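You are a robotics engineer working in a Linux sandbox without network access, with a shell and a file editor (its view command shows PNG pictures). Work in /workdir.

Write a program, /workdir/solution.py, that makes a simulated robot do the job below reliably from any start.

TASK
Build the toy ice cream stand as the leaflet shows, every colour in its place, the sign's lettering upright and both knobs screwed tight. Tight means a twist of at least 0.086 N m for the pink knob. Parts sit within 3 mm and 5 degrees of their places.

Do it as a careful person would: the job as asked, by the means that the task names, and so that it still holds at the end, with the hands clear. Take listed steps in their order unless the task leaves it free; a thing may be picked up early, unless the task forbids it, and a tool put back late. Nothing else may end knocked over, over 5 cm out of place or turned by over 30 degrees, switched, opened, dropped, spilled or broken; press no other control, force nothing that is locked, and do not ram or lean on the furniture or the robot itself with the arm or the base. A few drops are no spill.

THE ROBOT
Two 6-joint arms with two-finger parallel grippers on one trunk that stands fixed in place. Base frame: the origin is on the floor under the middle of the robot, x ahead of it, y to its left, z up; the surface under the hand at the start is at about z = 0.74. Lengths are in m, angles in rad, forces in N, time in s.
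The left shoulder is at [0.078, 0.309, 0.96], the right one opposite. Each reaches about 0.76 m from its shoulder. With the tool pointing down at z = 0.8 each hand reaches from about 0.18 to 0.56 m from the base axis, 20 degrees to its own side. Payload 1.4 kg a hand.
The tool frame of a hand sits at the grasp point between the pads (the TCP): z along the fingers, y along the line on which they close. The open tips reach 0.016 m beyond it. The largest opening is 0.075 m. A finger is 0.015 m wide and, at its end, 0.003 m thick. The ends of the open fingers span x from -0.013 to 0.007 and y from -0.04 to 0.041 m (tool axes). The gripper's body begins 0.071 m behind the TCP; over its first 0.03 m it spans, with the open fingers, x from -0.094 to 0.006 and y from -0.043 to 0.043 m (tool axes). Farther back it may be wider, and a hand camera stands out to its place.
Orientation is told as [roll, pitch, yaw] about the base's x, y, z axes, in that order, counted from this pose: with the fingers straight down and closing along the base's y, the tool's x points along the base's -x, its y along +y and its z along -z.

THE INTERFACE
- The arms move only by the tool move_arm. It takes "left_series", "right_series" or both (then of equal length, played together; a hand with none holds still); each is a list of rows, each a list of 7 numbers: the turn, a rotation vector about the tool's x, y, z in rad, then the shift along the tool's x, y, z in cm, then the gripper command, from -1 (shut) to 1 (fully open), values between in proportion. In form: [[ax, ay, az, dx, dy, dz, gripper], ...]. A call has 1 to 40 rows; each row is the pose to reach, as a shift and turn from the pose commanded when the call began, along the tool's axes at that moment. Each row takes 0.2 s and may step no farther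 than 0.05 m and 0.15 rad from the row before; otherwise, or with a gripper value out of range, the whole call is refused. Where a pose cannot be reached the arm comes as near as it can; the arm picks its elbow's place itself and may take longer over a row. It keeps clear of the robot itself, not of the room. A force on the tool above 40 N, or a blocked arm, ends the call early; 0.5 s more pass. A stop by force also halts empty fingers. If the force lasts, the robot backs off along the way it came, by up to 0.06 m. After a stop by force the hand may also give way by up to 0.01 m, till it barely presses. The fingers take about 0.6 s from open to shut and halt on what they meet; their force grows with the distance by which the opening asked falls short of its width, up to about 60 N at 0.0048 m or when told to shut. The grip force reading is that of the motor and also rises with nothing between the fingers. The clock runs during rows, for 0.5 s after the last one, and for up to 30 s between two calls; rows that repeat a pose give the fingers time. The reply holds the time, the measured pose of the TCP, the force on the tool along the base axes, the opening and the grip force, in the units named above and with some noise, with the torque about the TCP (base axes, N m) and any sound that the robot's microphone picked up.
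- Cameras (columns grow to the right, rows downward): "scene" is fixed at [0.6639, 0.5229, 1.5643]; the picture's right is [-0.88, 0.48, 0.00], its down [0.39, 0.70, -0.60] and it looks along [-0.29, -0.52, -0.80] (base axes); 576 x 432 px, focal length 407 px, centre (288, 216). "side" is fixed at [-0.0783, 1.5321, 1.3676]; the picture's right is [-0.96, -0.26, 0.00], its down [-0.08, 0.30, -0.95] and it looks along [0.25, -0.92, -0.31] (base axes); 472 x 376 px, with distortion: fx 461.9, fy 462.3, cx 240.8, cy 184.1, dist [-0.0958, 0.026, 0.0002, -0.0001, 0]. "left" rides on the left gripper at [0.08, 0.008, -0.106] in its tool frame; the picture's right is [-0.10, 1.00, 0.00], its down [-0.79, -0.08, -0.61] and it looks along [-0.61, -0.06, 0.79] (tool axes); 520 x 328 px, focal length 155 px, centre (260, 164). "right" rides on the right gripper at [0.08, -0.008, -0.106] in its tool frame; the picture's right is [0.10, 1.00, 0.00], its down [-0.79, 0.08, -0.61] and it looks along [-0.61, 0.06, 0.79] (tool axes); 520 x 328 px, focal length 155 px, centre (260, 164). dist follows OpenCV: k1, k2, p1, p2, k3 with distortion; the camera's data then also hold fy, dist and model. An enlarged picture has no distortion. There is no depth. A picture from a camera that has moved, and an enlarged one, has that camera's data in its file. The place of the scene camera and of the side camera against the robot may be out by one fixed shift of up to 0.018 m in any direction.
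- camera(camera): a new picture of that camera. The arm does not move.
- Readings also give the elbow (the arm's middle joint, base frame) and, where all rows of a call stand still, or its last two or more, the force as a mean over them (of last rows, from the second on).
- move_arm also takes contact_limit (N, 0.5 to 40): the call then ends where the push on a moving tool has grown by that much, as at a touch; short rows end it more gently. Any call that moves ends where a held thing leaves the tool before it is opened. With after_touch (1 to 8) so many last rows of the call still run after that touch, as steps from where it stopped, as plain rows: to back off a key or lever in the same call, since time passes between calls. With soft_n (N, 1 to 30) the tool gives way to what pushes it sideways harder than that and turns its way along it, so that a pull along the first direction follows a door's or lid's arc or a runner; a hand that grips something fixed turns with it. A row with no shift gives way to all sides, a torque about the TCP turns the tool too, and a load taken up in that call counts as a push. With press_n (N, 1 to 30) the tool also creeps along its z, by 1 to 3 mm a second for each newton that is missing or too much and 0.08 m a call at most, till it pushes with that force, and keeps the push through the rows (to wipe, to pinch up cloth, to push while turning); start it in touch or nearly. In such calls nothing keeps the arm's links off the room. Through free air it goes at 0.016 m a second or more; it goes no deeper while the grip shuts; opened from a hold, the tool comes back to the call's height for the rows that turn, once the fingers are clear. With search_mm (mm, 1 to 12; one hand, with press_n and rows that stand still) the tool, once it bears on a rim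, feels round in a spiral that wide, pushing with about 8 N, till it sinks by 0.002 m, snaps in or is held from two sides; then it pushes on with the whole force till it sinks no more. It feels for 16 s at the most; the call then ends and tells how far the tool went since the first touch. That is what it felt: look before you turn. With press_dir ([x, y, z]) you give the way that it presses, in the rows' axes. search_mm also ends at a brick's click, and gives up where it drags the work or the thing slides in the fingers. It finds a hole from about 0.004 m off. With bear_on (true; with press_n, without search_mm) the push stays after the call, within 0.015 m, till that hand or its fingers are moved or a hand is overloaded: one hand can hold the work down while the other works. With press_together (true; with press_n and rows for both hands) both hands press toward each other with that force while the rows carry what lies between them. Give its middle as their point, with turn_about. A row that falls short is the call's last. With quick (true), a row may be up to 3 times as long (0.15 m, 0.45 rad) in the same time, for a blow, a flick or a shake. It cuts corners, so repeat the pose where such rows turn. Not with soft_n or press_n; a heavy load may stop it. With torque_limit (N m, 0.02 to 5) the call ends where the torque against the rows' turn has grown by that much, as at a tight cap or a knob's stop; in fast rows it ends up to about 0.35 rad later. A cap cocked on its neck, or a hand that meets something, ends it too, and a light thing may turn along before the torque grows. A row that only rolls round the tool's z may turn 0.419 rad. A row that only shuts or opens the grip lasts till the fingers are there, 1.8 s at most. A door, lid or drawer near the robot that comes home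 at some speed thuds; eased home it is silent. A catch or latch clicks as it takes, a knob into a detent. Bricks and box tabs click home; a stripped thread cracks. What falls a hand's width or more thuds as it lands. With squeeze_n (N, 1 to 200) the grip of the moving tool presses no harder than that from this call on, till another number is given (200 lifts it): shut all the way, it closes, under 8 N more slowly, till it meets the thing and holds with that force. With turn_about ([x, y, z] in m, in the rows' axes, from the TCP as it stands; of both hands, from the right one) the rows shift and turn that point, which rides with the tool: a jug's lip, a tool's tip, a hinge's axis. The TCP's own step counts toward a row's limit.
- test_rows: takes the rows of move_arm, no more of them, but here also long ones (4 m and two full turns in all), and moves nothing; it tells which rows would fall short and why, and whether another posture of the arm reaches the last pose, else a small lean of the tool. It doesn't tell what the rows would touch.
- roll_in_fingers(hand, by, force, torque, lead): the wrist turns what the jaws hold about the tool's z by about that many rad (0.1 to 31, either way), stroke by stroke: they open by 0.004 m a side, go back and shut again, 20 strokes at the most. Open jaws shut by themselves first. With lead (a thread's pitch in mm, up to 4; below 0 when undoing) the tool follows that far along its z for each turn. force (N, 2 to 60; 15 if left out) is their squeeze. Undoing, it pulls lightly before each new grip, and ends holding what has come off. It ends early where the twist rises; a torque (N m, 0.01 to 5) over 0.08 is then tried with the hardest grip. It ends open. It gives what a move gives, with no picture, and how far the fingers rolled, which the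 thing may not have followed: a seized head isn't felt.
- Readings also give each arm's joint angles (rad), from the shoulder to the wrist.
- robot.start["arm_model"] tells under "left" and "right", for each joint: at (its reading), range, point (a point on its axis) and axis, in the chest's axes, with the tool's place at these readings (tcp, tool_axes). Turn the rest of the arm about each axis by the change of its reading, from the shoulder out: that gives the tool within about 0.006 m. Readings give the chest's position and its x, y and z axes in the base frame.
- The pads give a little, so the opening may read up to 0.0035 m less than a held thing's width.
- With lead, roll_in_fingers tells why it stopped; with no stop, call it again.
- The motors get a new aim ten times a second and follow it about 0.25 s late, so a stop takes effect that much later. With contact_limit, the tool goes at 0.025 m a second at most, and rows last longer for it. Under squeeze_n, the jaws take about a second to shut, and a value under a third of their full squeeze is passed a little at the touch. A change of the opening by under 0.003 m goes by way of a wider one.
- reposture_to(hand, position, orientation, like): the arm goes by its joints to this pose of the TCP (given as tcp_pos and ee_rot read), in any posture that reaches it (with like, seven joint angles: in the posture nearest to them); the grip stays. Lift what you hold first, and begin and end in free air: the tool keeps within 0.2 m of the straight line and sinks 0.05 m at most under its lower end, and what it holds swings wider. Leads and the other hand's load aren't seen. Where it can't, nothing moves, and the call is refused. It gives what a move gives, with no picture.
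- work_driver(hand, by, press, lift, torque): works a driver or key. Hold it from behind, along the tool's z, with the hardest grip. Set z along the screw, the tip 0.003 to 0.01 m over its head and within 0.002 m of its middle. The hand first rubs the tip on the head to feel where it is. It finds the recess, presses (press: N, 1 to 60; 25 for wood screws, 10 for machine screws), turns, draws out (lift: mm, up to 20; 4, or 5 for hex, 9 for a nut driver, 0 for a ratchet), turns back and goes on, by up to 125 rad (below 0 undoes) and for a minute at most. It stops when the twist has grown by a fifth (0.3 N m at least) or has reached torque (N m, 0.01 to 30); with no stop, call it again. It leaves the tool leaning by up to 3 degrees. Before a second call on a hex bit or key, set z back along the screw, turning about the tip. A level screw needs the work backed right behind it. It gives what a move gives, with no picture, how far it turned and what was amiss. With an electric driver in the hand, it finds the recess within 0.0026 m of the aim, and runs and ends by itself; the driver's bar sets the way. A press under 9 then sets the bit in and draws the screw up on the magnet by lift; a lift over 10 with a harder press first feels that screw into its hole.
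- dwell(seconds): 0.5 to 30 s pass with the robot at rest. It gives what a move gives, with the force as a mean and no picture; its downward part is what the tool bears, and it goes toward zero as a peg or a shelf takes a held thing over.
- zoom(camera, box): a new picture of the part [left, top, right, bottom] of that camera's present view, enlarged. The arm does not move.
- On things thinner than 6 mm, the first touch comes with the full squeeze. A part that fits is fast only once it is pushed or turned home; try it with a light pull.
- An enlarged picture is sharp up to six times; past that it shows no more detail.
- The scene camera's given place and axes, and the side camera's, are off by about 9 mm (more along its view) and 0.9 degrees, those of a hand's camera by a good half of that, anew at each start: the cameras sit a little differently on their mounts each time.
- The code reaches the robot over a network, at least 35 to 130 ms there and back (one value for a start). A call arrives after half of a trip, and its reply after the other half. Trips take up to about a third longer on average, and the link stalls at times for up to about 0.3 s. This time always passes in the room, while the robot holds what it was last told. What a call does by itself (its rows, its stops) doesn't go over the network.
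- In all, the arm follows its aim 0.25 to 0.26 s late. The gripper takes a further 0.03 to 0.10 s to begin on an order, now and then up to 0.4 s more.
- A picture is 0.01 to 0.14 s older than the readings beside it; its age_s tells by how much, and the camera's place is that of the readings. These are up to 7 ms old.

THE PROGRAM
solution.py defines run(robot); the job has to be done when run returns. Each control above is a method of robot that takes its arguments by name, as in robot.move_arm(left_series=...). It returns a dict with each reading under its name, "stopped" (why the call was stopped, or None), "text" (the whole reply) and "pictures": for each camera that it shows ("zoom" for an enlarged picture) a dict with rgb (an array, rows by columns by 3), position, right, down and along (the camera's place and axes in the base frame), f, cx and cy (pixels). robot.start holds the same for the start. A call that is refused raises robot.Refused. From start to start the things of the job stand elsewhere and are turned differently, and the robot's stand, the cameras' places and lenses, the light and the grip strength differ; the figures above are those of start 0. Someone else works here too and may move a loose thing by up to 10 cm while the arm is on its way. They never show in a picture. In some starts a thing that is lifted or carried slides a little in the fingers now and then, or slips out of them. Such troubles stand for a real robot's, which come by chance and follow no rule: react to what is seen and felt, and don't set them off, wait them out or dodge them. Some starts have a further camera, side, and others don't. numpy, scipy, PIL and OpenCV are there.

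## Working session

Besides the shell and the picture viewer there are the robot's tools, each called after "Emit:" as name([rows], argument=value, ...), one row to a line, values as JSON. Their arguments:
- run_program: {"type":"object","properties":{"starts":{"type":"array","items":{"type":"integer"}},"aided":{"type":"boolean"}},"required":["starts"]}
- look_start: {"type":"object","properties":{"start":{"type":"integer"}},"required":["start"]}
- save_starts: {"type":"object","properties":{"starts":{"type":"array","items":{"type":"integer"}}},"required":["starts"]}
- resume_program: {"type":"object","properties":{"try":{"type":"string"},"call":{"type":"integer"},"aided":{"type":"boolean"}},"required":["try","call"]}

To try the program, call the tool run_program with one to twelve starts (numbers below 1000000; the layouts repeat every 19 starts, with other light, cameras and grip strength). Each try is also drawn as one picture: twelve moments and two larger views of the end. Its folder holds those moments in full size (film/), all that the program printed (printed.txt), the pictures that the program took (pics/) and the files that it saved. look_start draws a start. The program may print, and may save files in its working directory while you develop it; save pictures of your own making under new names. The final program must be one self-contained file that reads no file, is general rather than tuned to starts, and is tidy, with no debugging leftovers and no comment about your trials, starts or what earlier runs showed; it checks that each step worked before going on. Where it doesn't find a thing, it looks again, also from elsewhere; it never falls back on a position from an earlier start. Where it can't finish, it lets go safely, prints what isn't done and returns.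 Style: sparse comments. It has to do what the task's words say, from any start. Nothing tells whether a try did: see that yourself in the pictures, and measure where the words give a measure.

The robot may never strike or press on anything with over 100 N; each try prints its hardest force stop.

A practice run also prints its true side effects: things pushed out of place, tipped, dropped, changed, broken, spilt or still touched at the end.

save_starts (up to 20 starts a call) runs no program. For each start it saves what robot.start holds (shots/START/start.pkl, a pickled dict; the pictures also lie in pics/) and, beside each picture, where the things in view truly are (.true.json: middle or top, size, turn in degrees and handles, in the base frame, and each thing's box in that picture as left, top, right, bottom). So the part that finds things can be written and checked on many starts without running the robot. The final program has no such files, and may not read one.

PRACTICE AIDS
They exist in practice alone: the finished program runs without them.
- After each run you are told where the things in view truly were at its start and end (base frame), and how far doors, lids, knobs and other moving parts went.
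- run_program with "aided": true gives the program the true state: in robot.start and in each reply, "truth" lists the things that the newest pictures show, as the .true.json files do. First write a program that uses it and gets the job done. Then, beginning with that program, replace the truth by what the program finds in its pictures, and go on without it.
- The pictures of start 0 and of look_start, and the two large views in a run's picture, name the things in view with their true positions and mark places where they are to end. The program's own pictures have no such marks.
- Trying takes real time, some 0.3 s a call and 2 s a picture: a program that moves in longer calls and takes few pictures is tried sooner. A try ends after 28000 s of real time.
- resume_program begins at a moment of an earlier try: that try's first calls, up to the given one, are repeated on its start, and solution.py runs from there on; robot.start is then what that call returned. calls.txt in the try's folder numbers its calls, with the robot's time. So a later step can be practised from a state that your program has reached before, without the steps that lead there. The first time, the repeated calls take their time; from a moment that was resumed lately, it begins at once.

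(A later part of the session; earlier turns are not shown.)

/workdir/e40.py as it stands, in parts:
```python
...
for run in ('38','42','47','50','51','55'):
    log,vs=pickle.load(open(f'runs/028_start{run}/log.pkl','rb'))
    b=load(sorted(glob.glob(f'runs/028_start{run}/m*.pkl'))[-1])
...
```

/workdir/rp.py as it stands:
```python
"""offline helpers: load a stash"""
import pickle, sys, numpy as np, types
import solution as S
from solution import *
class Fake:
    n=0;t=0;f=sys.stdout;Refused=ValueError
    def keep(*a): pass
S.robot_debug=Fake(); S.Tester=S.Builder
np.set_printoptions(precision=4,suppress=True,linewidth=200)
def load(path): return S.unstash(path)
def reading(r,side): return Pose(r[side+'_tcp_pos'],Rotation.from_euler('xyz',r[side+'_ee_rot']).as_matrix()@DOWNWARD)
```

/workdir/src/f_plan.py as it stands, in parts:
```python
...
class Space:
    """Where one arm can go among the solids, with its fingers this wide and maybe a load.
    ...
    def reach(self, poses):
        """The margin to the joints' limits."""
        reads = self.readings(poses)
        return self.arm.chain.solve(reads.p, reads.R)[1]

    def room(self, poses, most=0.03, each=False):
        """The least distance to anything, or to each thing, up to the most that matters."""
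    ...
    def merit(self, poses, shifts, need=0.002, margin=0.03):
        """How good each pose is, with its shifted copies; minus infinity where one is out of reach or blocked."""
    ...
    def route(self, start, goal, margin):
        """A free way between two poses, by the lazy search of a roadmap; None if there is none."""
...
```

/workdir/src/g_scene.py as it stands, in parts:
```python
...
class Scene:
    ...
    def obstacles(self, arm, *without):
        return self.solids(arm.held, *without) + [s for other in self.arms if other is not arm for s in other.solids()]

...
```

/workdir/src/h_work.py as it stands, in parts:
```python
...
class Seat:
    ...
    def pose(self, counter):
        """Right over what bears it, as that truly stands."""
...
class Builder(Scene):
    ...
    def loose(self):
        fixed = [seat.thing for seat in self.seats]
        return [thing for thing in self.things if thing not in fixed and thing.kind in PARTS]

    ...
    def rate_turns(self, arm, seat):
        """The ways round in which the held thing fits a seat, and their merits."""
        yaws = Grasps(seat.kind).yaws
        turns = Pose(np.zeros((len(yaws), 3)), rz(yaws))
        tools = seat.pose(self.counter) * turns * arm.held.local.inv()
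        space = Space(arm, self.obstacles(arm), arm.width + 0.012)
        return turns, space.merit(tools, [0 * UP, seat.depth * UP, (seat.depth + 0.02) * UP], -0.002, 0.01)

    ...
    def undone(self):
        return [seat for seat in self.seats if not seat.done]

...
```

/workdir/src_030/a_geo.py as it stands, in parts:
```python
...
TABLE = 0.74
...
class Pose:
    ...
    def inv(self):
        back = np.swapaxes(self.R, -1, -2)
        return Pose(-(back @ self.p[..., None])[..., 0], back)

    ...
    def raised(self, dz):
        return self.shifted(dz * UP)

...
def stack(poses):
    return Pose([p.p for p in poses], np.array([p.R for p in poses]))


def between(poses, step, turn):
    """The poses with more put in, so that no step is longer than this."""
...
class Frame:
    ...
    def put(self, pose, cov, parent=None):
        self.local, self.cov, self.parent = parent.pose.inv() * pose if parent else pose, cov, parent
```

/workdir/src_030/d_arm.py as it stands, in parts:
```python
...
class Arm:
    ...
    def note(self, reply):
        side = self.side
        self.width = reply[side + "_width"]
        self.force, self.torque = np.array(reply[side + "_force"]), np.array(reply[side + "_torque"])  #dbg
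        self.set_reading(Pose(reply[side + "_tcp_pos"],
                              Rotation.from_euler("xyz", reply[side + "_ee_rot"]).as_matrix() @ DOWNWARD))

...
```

Emit:
run_program(starts=[2049,2017,2022,2028,2014,2032])

```text
start 2049: the program ran to its end; ended at 738 s after 351 calls; force stops 0; side effects: none; picture: runs/031_start2049/film.png
truly, at the start (base frame, m): toy ice cream counter middle [0.458, 0.01, 0.758], turned -90.0 degrees; toy cone middle [0.649, 0.053, 0.773], turned 138.0 degrees; pink toy scoop middle [0.309, -0.347, 0.762], turned 39.0 degrees; brown toy scoop middle [0.429, -0.248, 0.762], turned 98.0 degrees; toy cream swirl middle [0.633, 0.27, 0.757], turned -23.0 degrees; toy cone middle [0.513, -0.283, 0.773], turned 94.0 degrees; yellow toy scoop middle [0.481, 0.461, 0.762], turned -115.0 degrees; green toy scoop middle [0.408, 0.227, 0.762], turned -92.0 degrees; toy cherry middle [0.653, -0.026, 0.754], turned -127.0 degrees; toy cone middle [0.489, 0.356, 0.773], turned 42.0 degrees; blue toy scoop middle [0.447, -0.181, 0.762], turned 179.0 degrees; purple toy scoop middle [0.321, 0.279, 0.762], turned -104.0 degrees; toy toffee stick middle [0.309, -0.215, 0.759], turned 145.0 degrees; green post middle [0.599, -0.115, 0.851], turned -106.0 degrees; green post middle [0.583, -0.169, 0.851], turned -106.0 degrees; ice cream sign middle [0.347, 0.014, 0.76], turned -96.0 degrees
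truly, at the end (base frame, m): toy ice cream counter middle [0.458, 0.01, 0.758], turned -90.0 degrees; toy cone middle [0.43, -0.061, 0.791], turned 76.0 degrees; pink toy scoop middle [0.43, 0.081, 0.836], turned 125.0 degrees; brown toy scoop middle [0.429, -0.248, 0.762], turned 98.0 degrees; toy cream swirl middle [0.633, 0.27, 0.757], turned -23.0 degrees; toy cone middle [0.43, 0.01, 0.791], turned 70.0 degrees; yellow toy scoop middle [0.48, 0.46, 0.762], turned -114.0 degrees; green toy scoop middle [0.408, 0.227, 0.762], turned -92.0 degrees; toy cherry middle [0.653, -0.026, 0.754], turned -127.0 degrees; toy cone middle [0.43, 0.081, 0.791], turned -9.0 degrees; blue toy scoop middle [0.447, -0.181, 0.762], turned 179.0 degrees; purple toy scoop middle [0.321, 0.279, 0.762], turned -104.0 degrees; toy toffee stick middle [0.309, -0.215, 0.759], turned 145.0 degrees; green post middle [0.599, -0.115, 0.851], turned -106.0 degrees; green post middle [0.583, -0.169, 0.851], turned -106.0 degrees; ice cream sign middle [0.347, 0.014, 0.76], turned -96.0 degrees
Trouble: stopped in row 1 (right hand): the held thing left the tool; the commanded pose is now the measured one
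Trouble: no free way for the left arm
Trouble: no free way for the left arm
Trouble: no free way for the left arm
Trouble: no free way for the left arm
Trouble: no free way for the left arm
Trouble: no free way for the left arm
Trouble: no free way for the left arm
Trouble: no free way for the left arm
Not done: yellow, blue, brown, green, purple, swirl, cherry, toffee, post, post, sign, knob, knob.

start 2017: the program ran to its end; ended at 1558 s after 808 calls; force stops 0; side effects: none; picture: runs/031_start2017/film.png
truly, at the start (base frame, m): toy ice cream counter middle [0.412, -0.059, 0.758], turned -86.0 degrees; toy cone middle [0.278, 0.219, 0.773], turned -162.0 degrees; pink toy scoop middle [0.334, -0.287, 0.762], turned -108.0 degrees; brown toy scoop middle [0.34, -0.456, 0.762], turned 70.0 degrees; toy cream swirl middle [0.604, 0.268, 0.757], turned 2.0 degrees; toy cone middle [0.56, -0.23, 0.773], turned 120.0 degrees; yellow toy scoop middle [0.44, 0.191, 0.762], turned 15.0 degrees; green toy scoop middle [0.34, 0.3, 0.762], turned 9.0 degrees; toy cherry middle [0.596, -0.099, 0.754], turned -16.0 degrees; toy cone middle [0.279, 0.132, 0.773], turned -43.0 degrees; blue toy scoop middle [0.499, -0.457, 0.762], turned -24.0 degrees; purple toy scoop middle [0.433, 0.276, 0.762], turned 40.0 degrees; toy toffee stick middle [0.222, -0.087, 0.759], turned 156.0 degrees; green post middle [0.508, -0.308, 0.851], turned -86.0 degrees; green post middle [0.512, -0.364, 0.851], turned -86.0 degrees; ice cream sign middle [0.274, -0.077, 0.76], turned -90.0 degrees
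truly, at the end (base frame, m): toy ice cream counter middle [0.412, -0.059, 0.758], turned -86.0 degrees; toy cone middle [0.384, -0.061, 0.791], turned 112.0 degrees; pink toy scoop middle [0.379, 0.009, 0.836], turned -171.0 degrees; brown toy scoop middle [0.379, 0.008, 0.87], turned 174.0 degrees; toy cream swirl middle [0.38, 0.008, 0.899], turned 13.0 degrees; toy cone middle [0.389, -0.13, 0.791], turned 62.0 degrees; yellow toy scoop middle [0.385, -0.061, 0.836], turned -75.0 degrees; green toy scoop middle [0.384, -0.06, 0.87], turned -30.0 degrees; toy cherry middle [0.385, -0.06, 0.895], turned 18.0 degrees; toy cone middle [0.38, 0.009, 0.791], turned -103.0 degrees; blue toy scoop middle [0.389, -0.131, 0.836], turned 45.0 degrees; purple toy scoop middle [0.389, -0.131, 0.87], turned -53.0 degrees; toy toffee stick middle [0.389, -0.13, 0.901], turned -180.0 degrees; green post middle [0.465, -0.174, 0.864], turned -89.0 degrees; green post middle [0.449, 0.062, 0.864], turned -87.0 degrees; ice cream sign middle [0.457, -0.055, 0.938], turned -86.0 degrees
The stand is built and both knobs are tight.

start 2022: the program ran to its end; ended at 1500 s after 783 calls; force stops 0; side effects: none; picture: runs/031_start2022/film.png
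truly, at the start (base frame, m): toy ice cream counter middle [0.439, -0.044, 0.758], turned -88.0 degrees; toy cone middle [0.571, 0.092, 0.773], turned -32.0 degrees; pink toy scoop middle [0.362, -0.458, 0.762], turned 70.0 degrees; brown toy scoop middle [0.237, -0.187, 0.762], turned -83.0 degrees; toy cream swirl middle [0.424, 0.144, 0.757], turned -14.0 degrees; toy cone middle [0.386, -0.308, 0.773], turned 50.0 degrees; yellow toy scoop middle [0.579, -0.023, 0.762], turned -95.0 degrees; green toy scoop middle [0.248, 0.203, 0.762], turned -83.0 degrees; toy cherry middle [0.315, -0.269, 0.754], turned -102.0 degrees; toy cone middle [0.484, 0.227, 0.773], turned 44.0 degrees; blue toy scoop middle [0.601, -0.104, 0.762], turned -99.0 degrees; purple toy scoop middle [0.318, 0.324, 0.762], turned 90.0 degrees; toy toffee stick middle [0.58, -0.395, 0.759], turned -51.0 degrees; green post middle [0.562, -0.273, 0.851], turned -110.0 degrees; green post middle [0.543, -0.326, 0.851], turned -110.0 degrees; ice cream sign middle [0.327, -0.033, 0.76], turned -90.0 degrees
truly, at the end (base frame, m): toy ice cream counter middle [0.439, -0.044, 0.758], turned -88.0 degrees; toy cone middle [0.414, -0.115, 0.791], turned -85.0 degrees; pink toy scoop middle [0.409, 0.025, 0.836], turned 49.0 degrees; brown toy scoop middle [0.41, 0.025, 0.87], turned 97.0 degrees; toy cream swirl middle [0.41, 0.024, 0.899], turned 115.0 degrees; toy cone middle [0.411, -0.045, 0.791], turned -35.0 degrees; yellow toy scoop middle [0.411, -0.044, 0.836], turned -26.0 degrees; green toy scoop middle [0.411, -0.044, 0.87], turned -166.0 degrees; toy cherry middle [0.41, -0.044, 0.895], turned -47.0 degrees; toy cone middle [0.409, 0.025, 0.791], turned -45.0 degrees; blue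 toy scoop middle [0.414, -0.115, 0.836], turned 2.0 degrees; purple toy scoop middle [0.414, -0.116, 0.87], turned 90.0 degrees; toy toffee stick middle [0.414, -0.116, 0.901], turned 13.0 degrees; green post middle [0.489, -0.16, 0.864], turned -90.0 degrees; green post middle [0.481, 0.076, 0.864], turned -180.0 degrees; ice cream sign middle [0.485, -0.042, 0.938], turned -88.0 degrees
The stand is built and both knobs are tight.

start 2028: the program ran to its end; ended at 1718 s after 929 calls; force stops 0; side effects: none; picture: runs/031_start2028/film.png
truly, at the start (base frame, m): toy ice cream counter middle [0.466, -0.033, 0.758], turned -104.0 degrees; toy cone middle [0.61, 0.1, 0.773], turned -94.0 degrees; pink toy scoop middle [0.34, -0.387, 0.762], turned -155.0 degrees; brown toy scoop middle [0.428, -0.314, 0.762], turned -102.0 degrees; toy cream swirl middle [0.495, 0.254, 0.757], turned -172.0 degrees; toy cone middle [0.339, -0.25, 0.773], turned 156.0 degrees; yellow toy scoop middle [0.663, 0.231, 0.762], turned -109.0 degrees; green toy scoop middle [0.418, 0.366, 0.762], turned 80.0 degrees; toy cherry middle [0.606, -0.164, 0.754], turned -106.0 degrees; toy cone middle [0.391, 0.232, 0.773], turned -99.0 degrees; blue toy scoop middle [0.623, -0.413, 0.762], turned 48.0 degrees; purple toy scoop middle [0.286, 0.115, 0.762], turned -95.0 degrees; toy toffee stick middle [0.453, -0.235, 0.759], turned 108.0 degrees; green post middle [0.534, -0.246, 0.851], turned -105.0 degrees; green post middle [0.519, -0.3, 0.851], turned -105.0 degrees; ice cream sign middle [0.335, -0.03, 0.76], turned -90.0 degrees
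truly, at the end (base frame, m): toy ice cream counter middle [0.466, -0.033, 0.758], turned -104.0 degrees; toy cone middle [0.421, -0.094, 0.791], turned 166.0 degrees; pink toy scoop middle [0.456, 0.042, 0.836], turned 133.0 degrees; brown toy scoop middle [0.456, 0.042, 0.87], turned -78.0 degrees; toy cream swirl middle [0.456, 0.042, 0.899], turned -149.0 degrees; toy cone middle [0.438, -0.027, 0.791], turned 61.0 degrees; yellow toy scoop middle [0.439, -0.027, 0.836], turned 150.0 degrees; green toy scoop middle [0.438, -0.027, 0.87], turned -16.0 degrees; toy cherry middle [0.439, -0.027, 0.895], turned -15.0 degrees; toy cone middle [0.455, 0.041, 0.791], turned 175.0 degrees; blue toy scoop middle [0.422, -0.094, 0.836], turned 42.0 degrees; purple toy scoop middle [0.422, -0.094, 0.87], turned 94.0 degrees; toy toffee stick middle [0.422, -0.094, 0.901], turned -137.0 degrees; green post middle [0.538, 0.071, 0.864], turned -16.0 degrees; green post middle [0.481, -0.159, 0.864], turned -105.0 degrees; ice cream sign middle [0.509, -0.044, 0.938], turned -104.0 degrees
Trouble: no way to set the sign as it is held
The stand is built and both knobs are tight.

start 2014: the program ran to its end; ended at 1669 s after 1020 calls; force stops 0; side effects: none; picture: runs/031_start2014/film.png
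truly, at the start (base frame, m): toy ice cream counter middle [0.353, 0.009, 0.758], turned -86.0 degrees; toy cone middle [0.565, 0.172, 0.773], turned -76.0 degrees; pink toy scoop middle [0.288, -0.204, 0.762], turned 14.0 degrees; brown toy scoop middle [0.222, -0.373, 0.762], turned -62.0 degrees; toy cream swirl middle [0.476, 0.13, 0.757], turned -176.0 degrees; toy cone middle [0.411, -0.338, 0.773], turned 139.0 degrees; yellow toy scoop middle [0.438, 0.341, 0.762], turned -159.0 degrees; green toy scoop middle [0.345, 0.197, 0.762], turned -71.0 degrees; toy cherry middle [0.248, -0.278, 0.754], turned 32.0 degrees; toy cone middle [0.308, 0.278, 0.773], turned 123.0 degrees; blue toy scoop middle [0.572, 0.074, 0.762], turned -83.0 degrees; purple toy scoop middle [0.311, 0.394, 0.762], turned 85.0 degrees; toy toffee stick middle [0.307, -0.324, 0.759], turned 110.0 degrees; green post middle [0.515, -0.089, 0.851], turned -121.0 degrees; green post middle [0.486, -0.137, 0.851], turned -121.0 degrees; ice cream sign middle [0.197, 0.015, 0.76], turned -96.0 degrees
truly, at the end (base frame, m): toy ice cream counter middle [0.353, 0.009, 0.758], turned -86.0 degrees; toy cone middle [0.326, 0.007, 0.791], turned -164.0 degrees; pink toy scoop middle [0.321, 0.078, 0.836], turned -42.0 degrees; brown toy scoop middle [0.321, 0.078, 0.87], turned 145.0 degrees; toy cream swirl middle [0.321, 0.078, 0.899], turned 24.0 degrees; toy cone middle [0.33, -0.063, 0.791], turned 76.0 degrees; yellow toy scoop middle [0.325, 0.007, 0.836], turned 94.0 degrees; green toy scoop middle [0.325, 0.006, 0.87], turned -159.0 degrees; toy cherry middle [0.325, 0.007, 0.895], turned 0.0 degrees; toy cone middle [0.321, 0.077, 0.791], turned 62.0 degrees; blue toy scoop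 middle [0.33, -0.064, 0.836], turned -153.0 degrees; purple toy scoop middle [0.33, -0.064, 0.87], turned 14.0 degrees; toy toffee stick middle [0.33, -0.064, 0.901], turned 179.0 degrees; green post middle [0.406, -0.106, 0.864], turned -179.0 degrees; green post middle [0.39, 0.13, 0.864], turned -88.0 degrees; ice cream sign middle [0.398, 0.012, 0.938], turned -86.0 degrees
Trouble: no way to ease the sign out
Trouble: no way to ease the sign out
Trouble: no way to ease the sign out
Trouble: no way to ease the sign out
Trouble: the knob does not sit right
The stand is built and both knobs are tight.

start 2032: the program ran to its end; ended at 1442 s after 793 calls; force stops 0; side effects: none; picture: runs/031_start2032/film.png
truly, at the start (base frame, m): toy ice cream counter middle [0.349, -0.108, 0.758], turned -88.0 degrees; toy cone middle [0.25, 0.162, 0.773], turned -55.0 degrees; pink toy scoop middle [0.211, -0.312, 0.762], turned 139.0 degrees; brown toy scoop middle [0.316, -0.306, 0.762], turned -161.0 degrees; toy cream swirl middle [0.352, 0.085, 0.757], turned 116.0 degrees; toy cone middle [0.269, -0.386, 0.773], turned 170.0 degrees; yellow toy scoop middle [0.5, 0.0, 0.762], turned 83.0 degrees; green toy scoop middle [0.518, 0.14, 0.762], turned -22.0 degrees; toy cherry middle [0.458, -0.097, 0.754], turned -13.0 degrees; toy cone middle [0.57, 0.234, 0.773], turned -98.0 degrees; blue toy scoop middle [0.449, -0.439, 0.762], turned 80.0 degrees; purple toy scoop middle [0.391, 0.298, 0.762], turned 90.0 degrees; toy toffee stick middle [0.522, -0.105, 0.759], turned 177.0 degrees; green post middle [0.492, -0.268, 0.851], turned -103.0 degrees; green post middle [0.48, -0.323, 0.851], turned -103.0 degrees; ice cream sign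 middle [0.221, -0.072, 0.76], turned -85.0 degrees
truly, at the end (base frame, m): toy ice cream counter middle [0.349, -0.108, 0.758], turned -88.0 degrees; toy cone middle [0.322, -0.11, 0.791], turned -146.0 degrees; pink toy scoop middle [0.318, -0.039, 0.836], turned 106.0 degrees; brown toy scoop middle [0.318, -0.039, 0.87], turned -78.0 degrees; toy cream swirl middle [0.319, -0.039, 0.899], turned 139.0 degrees; toy cone middle [0.319, -0.039, 0.791], turned -174.0 degrees; yellow toy scoop middle [0.322, -0.11, 0.836], turned 76.0 degrees; green toy scoop middle [0.323, -0.11, 0.87], turned -80.0 degrees; toy cherry middle [0.323, -0.109, 0.895], turned -96.0 degrees; toy cone middle [0.324, -0.179, 0.791], turned -138.0 degrees; blue toy scoop middle [0.325, -0.179, 0.836], turned 54.0 degrees; purple toy scoop middle [0.325, -0.179, 0.87], turned -46.0 degrees; toy toffee stick middle [0.325, -0.179, 0.901], turned 157.0 degrees; green post middle [0.39, 0.012, 0.864], turned -89.0 degrees; green post middle [0.4, -0.225, 0.864], turned -90.0 degrees; ice cream sign middle [0.395, -0.107, 0.938], turned -88.0 degrees
The stand is built and both knobs are tight.
```

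```bash
cd /workdir; n=$(grep -n "TROUBLE" runs/031_start2049/dbg.txt | head -1 | cut -d: -f1); sed -n "$((n-14)),$((n+30))p" runs/031_start2049/dbg.txt | cut -c1-230; tail -1 runs/031_*/dbg.txt | cut -c1-200
```

```text
[200 281]   down [ 0.  -0.1  6.6  0.7 -0.4  0.1] [-2.7  3.3  1.3]
[201 282]   home [ 0.4 -0.4  0.1 -0.1 -0.8 -0.2] [-3.3  4.2  4.7]
[206 285]   look cone:0.95[71, 50, 54] counter:0.94[105, 202, 173] cone:0.96[138, 66, 40] hand [-0.4696 -0.045  -0.5753 -0.4539  0.4437 -0.4864]
[206 285]   confirm [ 0.3 -0.2  0.   6.1  1.7 -4.2]
[206 285] STASH m04 call 206
[206 285] choose pink right 4.2 tilt 20 grip [ 0.  0. 21.] lean 0.00  [0.4 0.1 0.8]
[206 285] travel left 0.018 [array([0.4  , 0.11 , 0.929]), array([0.293, 0.275, 0.995]), array([0.19, 0.5 , 1.  ])]
[207 298] travel right 0.018 [array([ 0.303, -0.354,  0.817])]
[211 301]   look pink:0.93[76, 77, 59] hand [1.1875 0.7082 0.5828 0.5338 0.2947 0.3371]
[213 304]   look pink:0.92[84] hand [ 0.1  0.3 -0.4  1.8  1.5  0.1]
[214 305]   at grasp [ 0.2  1.3  0.3  1.2 -0.5  7.6]
[215 307]   width 0.0436 0.043
[216 308] travel right 0.018 [array([ 0.352, -0.097,  0.886]), array([0.424, 0.079, 0.876])]
[217 310]    >> move_arm stopped in row 1 (right hand): the held thing left the tool; the commanded pose is now the measured one
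[217 310] TROUBLE stopped in row 1 (right hand): the held thing left the tool; the commanded pose is now the measured one
[219 312] travel right 0.018 [array([ 0.24, -0.42,  1.  ])]
[252 315] counter 1.52 0.56 [0.4582 0.0086 0.74  ] -1.570848845337553
[252 315] find pink 0.41 [ 0.307  -0.3396  0.7395] lean 0.00
[252 315] travel left 0.018 [array([0.264, 0.283, 1.03 ])]
[254 325] register left 0 0.95 doubt 0.0015
[254 325]    final (308, 0.9448051948051948)
[254 325]   hand off left [-0.  -0.   0.  -0.1 -1.3 -1.4]
[260 325] travel left 0.018 [array([0.338, 0.143, 1.03 ])]
[262 328] register left 0 0.93 doubt 0.0012
[262 328]    final (359, 0.9303621169916435)
[262 328]   hand off left [-0.046   0.2269  0.3117  0.1226  0.7453  0.5592]
[268 328] travel left 0.018 [array([0.432, 0.269, 1.03 ])]
[270 331] register left 0 0.97 doubt 0.0013
[270 331]    final (336, 0.9672619047619048)
[270 331]   hand off left [ 0.  -0.6  0.2 -0.7  1.3  0.4]
[276 331] travel left 0.018 [array([0.19, 0.5 , 1.  ])]
[277 335] travel right 0.018 [array([ 0.28 , -0.343,  1.03 ])]
[279 337] register right 0 0.90 doubt 0.0024
[279 337]    final (346, 0.9046242774566474)
[279 337]   hand off right [-0.3  0.  -0.   0.2 -1.7 -1.2]
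[285 337] travel right 0.018 [array([ 0.309, -0.171,  1.03 ])]
[287 341] register right 0 0.90 doubt 0.0016
[287 341]    final (371, 0.9029649595687331)
[287 341]   hand off right [-0.133  -0.0506  0.2123  0.4547  0.0518  0.372 ]
[294 341] travel right 0.018 [array([ 0.444, -0.299,  1.03 ])]
[296 344] register right 0 0.98 doubt 0.0019
[296 344]    final (324, 0.9722222222222222)
[296 344]   hand off right [0.0276 0.7446 0.1734 0.7203 0.3309 1.0361]
[302 344] travel right 0.018 [array([ 0.24, -0.42,  1.  ])]
[303 348] beliefs sig:5.9/45 pos:3.1/77 pos:3.4/71 blu:5.2/73 pur:5.6/75 gre:6.1/74 yel:5.7/75 bro:6.0/69 che:2.8/48 tof:4.8/50 kno:3.8/67 kno:3.9/67 con:4.6/52 con:4.6/50 con:5.1/53 swi:3.1/66tail: option used in invalid context -- 1
```

View /workdir/runs/031_start2049/film.png

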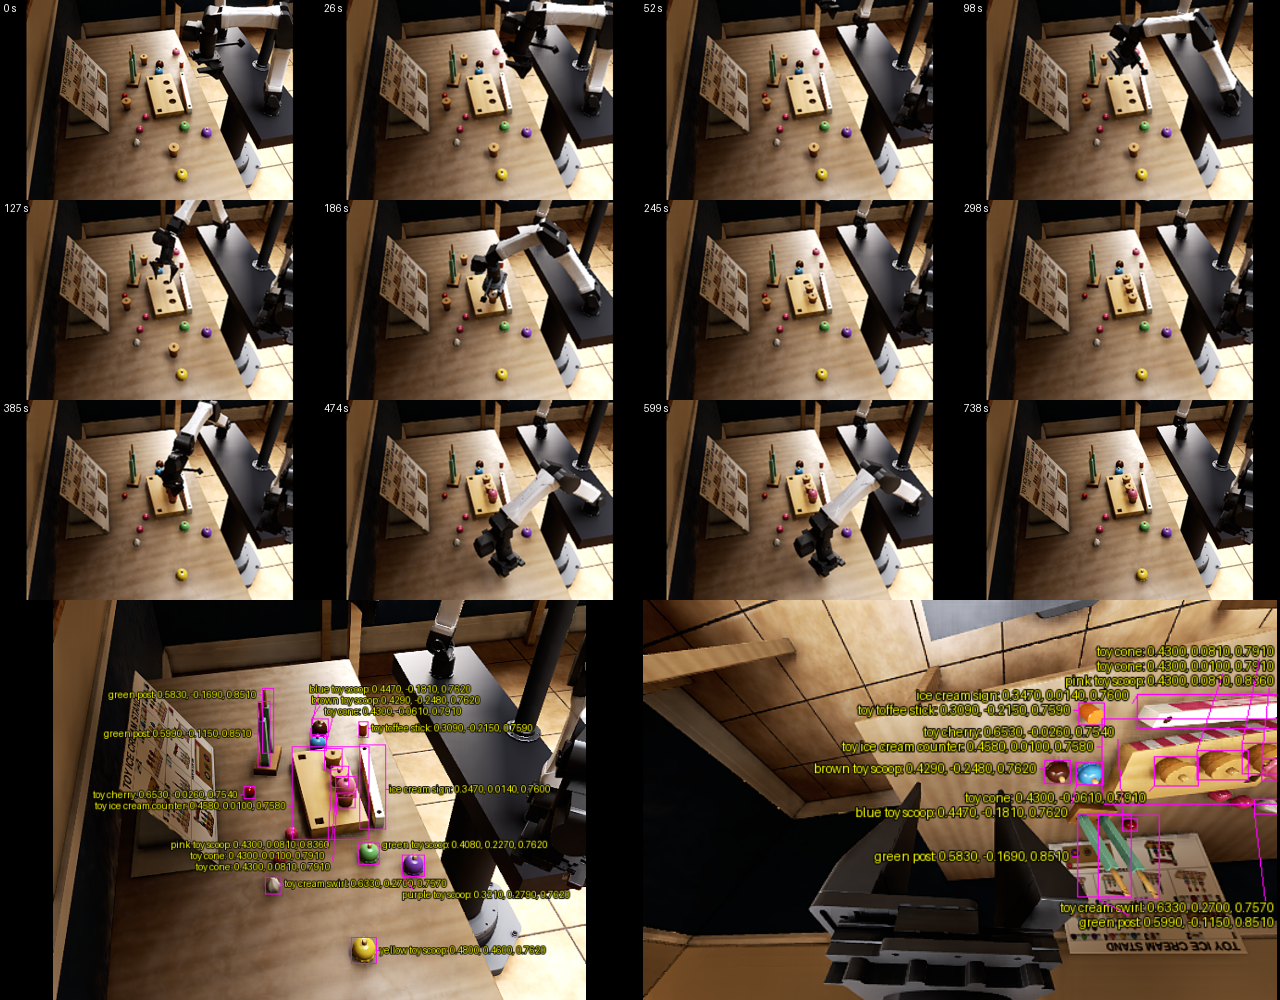

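```bash
cd /workdir && n=$(grep -n "TROUBLE" runs/031_start2049/dbg.txt | sed -n 2p | cut -d: -f1); sed -n "$((n-30)),$((n+14))p" runs/031_start2049/dbg.txt | cut -c1-200; for f in runs/031_*/dbg.txt; do tail -n1 $f | cut -c1-200; done
```

```text
[296 344] register right 0 0.98 doubt 0.0019
[296 344]    final (324, 0.9722222222222222)
[296 344]   hand off right [0.0276 0.7446 0.1734 0.7203 0.3309 1.0361]
[302 344] travel right 0.018 [array([ 0.24, -0.42,  1.  ])]
[303 348] beliefs sig:5.9/45 pos:3.1/77 pos:3.4/71 blu:5.2/73 pur:5.6/75 gre:6.1/74 yel:5.7/75 bro:6.0/69 che:2.8/48 tof:4.8/50 kno:3.8/67 kno:3.9/67 con:4.6/52 con:4.6/50 con:5.1/53 swi:3.1/66
[303 348] find pink 0.56 [ 0.3072 -0.3386  0.7402] lean 0.00
[303 348] STASH m05 call 303
[303 348] later pink 2.2
[303 348] choose pink right 4.2 tilt 20 grip [ 0.  0. 21.] lean 0.00  [0.4 0.1 0.8]
[303 348] travel right 0.018 [array([ 0.303, -0.333,  0.817])]
[307 361]   look pink:0.94[75, 77, 61] hand [ 0.4  1.5  0.2  5.  -1.6  0. ]
[309 364]   look pink:0.95[80] hand [ 0.3  0.3  0.2  1.9 -1.4 -0.2]
[310 365]   at grasp [ 0.7 -1.5  0.6 -0.5 -1.9  2. ]
[311 367]   width 0.043 0.043
[312 368] travel right 0.018 [array([ 0.362, -0.157,  0.864]), array([0.424, 0.078, 0.876])]
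[317 372]   look pink:0.89[85, 54, 49, 61] counter:0.91[84, 285, 123, 158] cone:0.84[76, 51, 16, 30] cone:0.89[69, 41, 64, 54] cone:0.81[0, 64, 17, 27] hand [ 0.5 -1.2 -0.3 -2.6  2.1 -1.6]
[321 379]   look pink:0.92[107, 47, 60] counter:0.91[61, 129, 172] cone:0.85[50, 14, 0] cone:0.82[43, 33, 45] cone:0.88[0, 0, 30] hand [ 0.1773 -0.1155 -0.0375 -0.2624 -0.8018  0.1557]
[321 379]   aim [ -0.1  -0.8  16.9 -11.5  13.3   3.1]
[322 385]   down [ 0.2  0.8  0.2 -2.3 -1.   5.2] [3.6 3.4 2.4]
[323 386]   home [ 0.2  0.8 -0.1  2.8 -5.6  4.8] [1.6 1.1 3.5]
[328 389]   look pink:0.94[129, 72, 87] counter:0.92[119, 146, 224] cone:0.82[51, 24, 0] cone:0.82[20, 23, 21] hand [-0.0929 -0.2751 -0.6124 -0.7872  0.6749 -0.1628]
[328 389]   confirm [    0.2     0.2     0.4    -9.9    -1.7 -3134.2]
[328 389] STASH m06 call 328
[328 389] choose yellow left 4.2 tilt 20 grip [ 0.  0. 21.] lean 0.00  [0.4 0.  0.8]
[328 389] travel right 0.018 [array([ 0.369, -0.079,  0.98 ]), array([ 0.321, -0.244,  0.968]), array([ 0.24, -0.42,  1.  ])]
[329 402] travel left 0.018 [array([0.485, 0.452, 0.816])]
[333 405]   look yellow:0.92[79, 86, 111] hand [ 0.4  0.4 -0.8 -2.  -1.9 -0.1]
[335 407]   look yellow:0.95[86] hand [ 0.  -0.2 -0.3  0.6  1.3 -0. ]
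[336 409]   at grasp [ 0.3  1.7  1.3  5.7  3.  -0.6]
[337 411]   width 0.0436 0.043
[338 412] TROUBLE no free way for the left arm
[339 443] TROUBLE no free way for the left arm
[340 474] TROUBLE no free way for the left arm
[341 506] TROUBLE no free way for the left arm
[342 537] TROUBLE no free way for the left arm
[343 568] TROUBLE no free way for the left arm
[344 599] TROUBLE no free way for the left arm
[345 630] TROUBLE no free way for the left arm
[349 696] travel left 0.004 [array([0.481, 0.454, 0.857]), array([0.327, 0.507, 0.937]), array([0.19, 0.5 , 1.  ])]
[351 738] real 2734 s cpu 645 {'move_arm': 888, 'zoom': 324}
[1020 1665] real 5408 s cpu 845 {'move_arm': 2825, 'zoom': 903}
[808 1555] real 5029 s cpu 757 {'move_arm': 2904, 'zoom': 532}
[783 1500] real 4883 s cpu 704 {'move_arm': 2794, 'zoom': 539}
[929 1714] real 5762 s cpu 891 {'move_arm': 3227, 'zoom': 683}
[793 1442] real 4481 s cpu 617 {'move_arm': 2505, 'zoom': 568}
[351 738] real 2734 s cpu 645 {'move_arm': 888, 'zoom': 324}
```

```bash
cd /workdir && grep -n "leaflet\|trunk\|counter s\|find " runs/031_start2049/dbg.txt | head -24 | cut -c1-150; cat > e47.py <<'EOF'
from rp import *
run='runs/031_start2049'
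b=load(run+'/m06.pkl'); log,vs=pickle.load(open(run+'/log.pkl','rb'))
print([(t.kind,t.pose.p.round(3)) for t in b.things])
for a in b.arms: a.note(log[336][2])
arm=b.arms[0]; t=[t for t in b.loose() if t.kind=='yellow'][0]; t.put(t.pose,None,arm.hand); arm.held=t
for a in b.arms: a.note(log[337][2])
print(arm.pose.p, b.arms[1].pose.p)
sol=b.obstacles(arm); sp=Space(arm,sol,arm.width,t,TABLE+.06); names=['floor','sh','zone']+[getattr(s[2],'kind','arm') for s in sol]
for dz in (0,.03,.06,.1,.15):
    T=stack([arm.pose.raised(dz)]); r=sp.room(T,0.03,True)[:,0]
    print(dz,sp.reach(T),[(n,round(float(x),4)) for n,x in zip(names,r) if x<0.03])
EOF
OMP_NUM_THREADS=1 python3 e47.py
```

```text
1:[4 5] counter scene [0.41, 0.24] [0.4516 0.0073 0.7465] -1.5599038683348618 0.010842558633633084
2:[5 5] counter scene [0.26, 0.47] [0.4516 0.0075 0.7466] -1.5601669182674496 0.010115701870100025
3:[6 5] counter scene [0.09, 0.1] [ 0.5962 -0.0347  0.7154] 1.4984707192860836 0.0473567812501815
9:[16 30] trunk [0.89, 0.89, 0.88, 0.88, 0.88] [-0.0086  0.0036  0.    ] -0.03707074889017288
36:[101 64] leaflet 0.76 [ 0.7373 -0.0235  0.7458]
37:[101 64] find sign 0.44 [0.3476 0.0122 0.7402] lean 0.01
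38:[101 64] find post 0.61 [ 0.5987 -0.1163  0.7452] lean 0.00
39:[101 64] find post 0.49 [ 0.5828 -0.1701  0.7448] lean 0.00
40:[101 64] find blue 0.72 [ 0.4468 -0.1823  0.74  ] lean 0.00
41:[101 64] find purple 0.71 [0.3211 0.2774 0.7402] lean 0.00
42:[101 64] find green 0.70 [0.4083 0.2252 0.7401] lean 0.00
43:[101 64] find pink 0.50 [ 0.3079 -0.3482  0.74  ] lean 0.00
44:[101 64] find yellow 0.72 [0.4821 0.4584 0.7393] lean 0.00
45:[101 64] find brown 0.69 [ 0.4285 -0.249   0.7398] lean 0.00
46:[101 64] find cherry 0.45 [ 0.6529 -0.0282  0.7396] lean 0.00
47:[101 64] find toffee 0.46 [ 0.3088 -0.2159  0.74  ] lean 0.00
48:[101 64] find knob 0.57 [0.6087 0.2    0.74  ] lean 0.00
49:[101 64] find knob 0.57 [0.5707 0.1317 0.7399] lean 0.00
50:[101 64] find cone 0.62 [ 0.5129 -0.2845  0.7398] lean 0.00
51:[101 64] find cone 0.66 [0.4895 0.3542 0.7396] lean 0.00
52:[101 64] find cone 0.58 [0.6492 0.0514 0.74  ] lean 0.00
53:[101 64] find swirl 0.62 [0.6334 0.268  0.7398] lean 0.00
164:[252 315] find pink 0.41 [ 0.307  -0.3396  0.7395] lean 0.00
192:[303 348] find pink 0.56 [ 0.3072 -0.3386  0.7402] lean 0.00
[('trunk', array([0., 0., 0.])), ('counter', array([0.458, 0.009, 0.74 ])), ('leaflet', array([ 0.737, -0.023,  0.746])), ('sign', array([0.348, 0.012, 0.74 ])), ('post', array([ 0.599, -0.116,  0.745])), ('post', array([ 0.583, -0.17 ,  0.745])), ('holder', array([ 0.591, -0.143,  0.74 ])), ('blue', array([ 0.447, -0.182,  0.74 ])), ('purple', array([0.321, 0.277, 0.74 ])), ('green', array([0.408, 0.225, 0.74 ])), ('yellow', array([0.482, 0.458, 0.739])), ('brown', array([ 0.428, -0.25 ,  0.74 ])), ('cherry', array([ 0.654, -0.028,  0.74 ])), ('toffee', array([ 0.309, -0.216,  0.74 ])), ('knob', array([0.609, 0.2  , 0.74 ])), ('knob', array([0.571, 0.132, 0.74 ])), ('cone',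 array([0.43 , 0.009, 0.758])), ('cone', array([0.43 , 0.079, 0.758])), ('cone', array([ 0.43 , -0.062,  0.758])), ('swirl', array([0.633, 0.268, 0.74 ])), ('pink', array([0.43 , 0.079, 0.814]))]
[0.4799 0.4546 0.7963] [ 0.2396 -0.4201  1.0023]
0 [0.4434] [('floor', -0.034)]
0.03 [0.4058] [('floor', -0.004)]
0.06 [0.3072] [('floor', 0.026)]
0.1 [0.1626] []
0.15 [-0.0521] []
```

```bash
cd /workdir && cat >> e47.py <<'EOF'
seat=b.undone()[0]; turns,merit=b.rate_turns(arm,seat); goal=seat.pose(b.counter).raised(0.035)*turns[merit.argmax()]*t.local.inv()
print(goal.p,goal.lean,goal.yaw,arm.pose.yaw,arm.pose.lean, arm.opening,arm.width)
for m in (0.018,0.009):
    t0=time.time(); w=sp.route(arm.pose,goal,m); print(m,w and [x.p for x in w],time.time()-t0)
T=stack(between([arm.pose.raised(.05),goal.raised(.05)],0.03,0.2)); r=sp.room(T,0.03,True)
print(sp.reach(T)); print([names[k] for k in r.argmin(0)], r.min(0))
for k in range(333,351): print(k,log[k-1][0],log[k-1][2].get('left_tcp_pos'),log[k-1][2].get('left_ee_rot'),log[k-1][2].get('left_width'),log[k-1][2].get('left_joint angles'))
EOF
OMP_NUM_THREADS=1 python3 e47.py | tail -26
```

```text
0.06 [0.3072] [('floor', 0.026)]
0.1 [0.1626] []
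0.15 [-0.0521] []
[0.4317 0.0115 0.8773] 2.7853375221897005 1.1812999346680815 -1.1822052041820048 2.784755523820724 0.055299999999999995 0.0436
0.018 None 8.302666664123535
0.009 None 8.447657823562622
[ 0.3409  0.2273  0.0137 -0.1962 -0.4016 -0.6029 -0.8011 -0.9977 -0.971  -0.7725 -0.5703 -0.3634 -0.1514  0.0647  0.1092  0.1486  0.1776]
['floor', 'floor', 'floor', 'floor', 'floor', 'floor', 'floor', 'floor', 'floor', 'floor', 'floor', 'floor', 'pink', 'pink', 'pink', 'floor', 'floor'] [0.016  0.0211 0.0262 0.03   0.03   0.03   0.03   0.03   0.03   0.03   0.03   0.03   0.0284 0.023  0.0284 0.03   0.03  ]
333 zoom None None None None
334 move_arm [0.4837, 0.4562, 0.7902] [0.014, -0.358, 1.927] 0.0635 [-0.316, 0.874, 0.0, 1.319, 0.977, 1.927, 1.62]
335 zoom None None None None
336 move_arm [0.4815, 0.4575, 0.7662] [0.016, -0.367, 1.925] 0.0635 [-0.316, 0.911, 0.0, 1.356, 0.908, 1.937, 1.618]
337 move_arm [0.4802, 0.4575, 0.7651] [0.023, -0.366, 1.924] 0.0436 [-0.318, 0.915, 0.0, 1.351, 0.913, 1.936, 1.616]
338 move_arm [0.4773, 0.457, 0.7939] [0.035, -0.366, 1.92] 0.0436 [-0.318, 0.866, 0.0, 1.321, 1.005, 1.936, 1.616]
339 move_arm [0.478, 0.4573, 0.7945] [0.031, -0.367, 1.922] 0.0436 [-0.319, 0.864, 0.0, 1.319, 1.004, 1.936, 1.616]
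340 move_arm [0.4783, 0.4575, 0.7951] [0.031, -0.367, 1.922] 0.0436 [-0.319, 0.864, 0.0, 1.319, 1.004, 1.937, 1.616]
341 move_arm [0.4784, 0.4577, 0.7955] [0.03, -0.367, 1.922] 0.0435 [-0.319, 0.862, 0.0, 1.319, 1.005, 1.937, 1.616]
342 move_arm [0.4787, 0.458, 0.7958] [0.03, -0.368, 1.922] 0.0435 [-0.319, 0.862, 0.0, 1.318, 1.005, 1.937, 1.616]
343 move_arm [0.4787, 0.4577, 0.796] [0.03, -0.368, 1.922] 0.0435 [-0.319, 0.862, 0.0, 1.319, 1.005, 1.937, 1.616]
344 move_arm [0.4786, 0.4577, 0.7962] [0.03, -0.368, 1.922] 0.0435 [-0.319, 0.86, 0.0, 1.319, 1.005, 1.937, 1.616]
345 move_arm [0.4785, 0.4575, 0.7965] [0.03, -0.368, 1.922] 0.0435 [-0.319, 0.86, 0.0, 1.319, 1.005, 1.937, 1.616]
346 move_arm [0.4785, 0.4575, 0.7966] [0.03, -0.368, 1.922] 0.0435 [-0.319, 0.86, 0.0, 1.319, 1.005, 1.937, 1.616]
347 move_arm [0.4796, 0.4575, 0.7709] [0.021, -0.368, 1.922] 0.0435 [-0.318, 0.899, 0.0, 1.356, 0.922, 1.937, 1.614]
348 move_arm [0.4796, 0.4576, 0.7705] [0.021, -0.368, 1.923] 0.0566 [-0.318, 0.901, 0.0, 1.356, 0.922, 1.937, 1.616]
349 move_arm [0.4776, 0.4565, 0.8253] [0.031, -0.368, 1.92] 0.0566 [-0.318, 0.817, 0.0, 1.278, 1.093, 1.937, 1.616]
350 move_arm [0.2375, 0.5073, 0.9729] [0.033, -0.139, 0.981] 0.0566 [-0.853, 0.045, 0.0, 1.792, 1.169, 1.621, 0.127]
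```

```bash
cd /workdir && grep -n "hooks\|ease out\|TROUBLE\|choose\|find sign\|STASH\|trunk" runs/031_start2014/dbg.txt | sed -n '1,2p;28,80p' | cut -c1-170;  n=$(grep -n "TROUBLE the knob" runs/031_start2014/dbg.txt | head -1 | cut -d: -f1); sed -n "$((n-18)),$((n+6))p" runs/031_start2014/dbg.txt | cut -c1-200
```

```text
6:[10 5] trunk [0.84, 0.84, 0.84, 0.84, 0.5] [-0.0207 -0.0033 -0.    ] 0.014388856143584886
34:[94 47] find sign 0.48 [0.1967 0.0123 0.7397] lean 0.00
284:[412 729] choose post right 4.3 tilt 35 grip [  0.   0. 140.] lean 0.00  [0.4 0.1 0.8]
298:[437 767] STASH m14 call 437
299:[437 767] choose post right 4.4 tilt 30 grip [  0.   0. 140.] lean 0.00  [ 0.4 -0.1  0.8]
316:[468 817] STASH m15 call 468
317:[468 817] hooks [('left', -inf), ('right', -inf), ('left', -18.23), ('right', -inf)]
318:[468 817] ease out left -18.227277162944088 [0.1967 0.0123 0.7397] 1.4592484852067118 [ 0.0038 -0.0071  0.    ]
325:[512 852] find sign 0.00 None None
349:[551 899] find sign 0.40 [ 0.2052 -0.003   0.7396] lean 0.00
350:[551 899] find sign fallen 0.00 None None
351:[551 899] hooks [('left', -inf), ('right', -inf), ('left', -inf), ('right', -inf)]
352:[551 899] TROUBLE no way to ease the sign out
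355:[582 899] STASH m16 call 582
357:[582 899] hooks [('left', -inf), ('right', -inf), ('left', -inf), ('right', -inf)]
358:[582 899] TROUBLE no way to ease the sign out
361:[613 899] STASH m17 call 613
362:[613 899] hooks [('left', -inf), ('right', -inf), ('left', -inf), ('right', -inf)]
363:[613 899] TROUBLE no way to ease the sign out
366:[644 899] STASH m18 call 644
367:[644 899] hooks [('left', -inf), ('right', -inf), ('left', -inf), ('right', -inf)]
368:[644 899] TROUBLE no way to ease the sign out
371:[675 899] STASH m19 call 675
372:[675 899] choose sign left 1.9 tilt 30 grip [60.  0. 22.] lean 0.15  [0.4 0.  0.9]
390:[703 1073] STASH m20 call 703
391:[703 1073] choose knob left 3.8 tilt 20 grip [ 0.   0.  15.5] lean 0.00  [0.4 0.1 1. ]
408:[731 1126] STASH m21 call 731
440:[817 1350] STASH m22 call 817
441:[817 1350] choose knob left 3.2 tilt 35 grip [ 0.   0.  15.5] lean 0.00  [ 0.4 -0.1  1. ]
457:[844 1394] TROUBLE the knob does not sit right
461:[876 1400] STASH m23 call 876
462:[876 1400] choose knob right 4.5 tilt 30 grip [ 0.  0. 13.] lean 0.00  [ 0.4 -0.1  1. ]
478:[902 1435] STASH m24 call 902
513:[1020 1665] STASH m25 call 1020
[817 1350]   gap -0.0
[817 1350] STASH m22 call 817
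[817 1350] choose knob left 3.2 tilt 35 grip [ 0.   0.  15.5] lean 0.00  [ 0.4 -0.1  1. ]
[817 1350] travel left 0.018 [array([0.422, 0.169, 1.043]), array([0.483, 0.247, 0.929]), array([0.543, 0.336, 0.809])]
[821 1366]   look knob:0.97[46, 56, 57] hand [ 0.2 -1.6  0.8 -1.3 -1.3 -0.5]
[823 1368]   look knob:0.94[48] hand [-0.165  -0.0714  0.7163  0.5129 -1.0415 -0.0114]
[824 1370]   at grasp [-0.3  0.   0.2  2.7  1.2 -2.8]
[825 1372]   width 0.0289 0.0305
[826 1373] travel left 0.018 [array([0.508, 0.141, 0.967]), array([ 0.4  , -0.102,  1.013])]
[831 1379]   look knob:0.62[38, 22, 70, 26] post:0.40[27, 28, 25, 25] purple:0.95[0, 0, 73, 0] toffee:0.97[0, 0, 80, 29] sign:0.61[40, 53, 144, 57] hand [ 1.4  0.2  0.8  2.2 -5.   1.8]
[835 1384]   look knob:0.77[66, 71, 23] post:0.61[10, 14, 26] purple:0.93[0, 80, 0] toffee:0.97[0, 86, 32] sign:0.77[39, 129, 63] hand [-2.1  0.3 -1.5 -2.9  1.1  1.1]
[835 1384]   aim [-4.3  1.1  6.2  7.2 19.1 -1.8]
[836 1389]   down [ -2.6  -0.8   1.2 -12.6   0.6  -3.2] [ 4.9 -5.7  3.7]
[839 1389]   look knob:0.85[40, 52, 22] sign:0.88[41, 139, 65] hand [-0.7  0.3  0.7  1.8  0.4 -0.7]
[839 1389]   gap 9.4
[839 1389]   home [ 1.  -1.3 -1.5 -5.7 11.9 -4.2] [ 4.9 -5.7  3.7]
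[844 1394]   look knob:0.97[67, 89, 42] post:0.49[13, 16, 21] toffee:0.97[0, 82, 33] sign:0.35[25, 131, 63] hand [ 0.2 -1.4  1.8  3.3 -6.2 -2.2]
[844 1394]   confirm [-3.1 -0.3  0.1 -1.9 -1.3  1.4]
[844 1394] TROUBLE the knob does not sit right
[844 1394] travel left 0.018 [array([0.24, 0.42, 1.  ])]
[876 1400] counter 0.96 0.57 [0.3523 0.0052 0.74  ] -1.5038711894569645
[876 1400] beliefs pos:0.9/81 pos:0.9/56 blu:0.2/65 pur:0.7/57 gre:0.3/54 pin:0.4/52 yel:0.0/0 bro:0.8/73 che:1.2/76 tof:1.4/80 kno:1.0/64 kno:1.2/56 con:0.0/0 con:0.0/0 con:0.2/68 swi:2.0/74 sig:1.3/
[876 1400] STASH m23 call 876
[876 1400] choose knob right 4.5 tilt 30 grip [ 0.  0. 13.] lean 0.00  [ 0.4 -0.1  1. ]
[876 1400] travel right 0.018 [array([ 0.402, -0.115,  1.034])]
```

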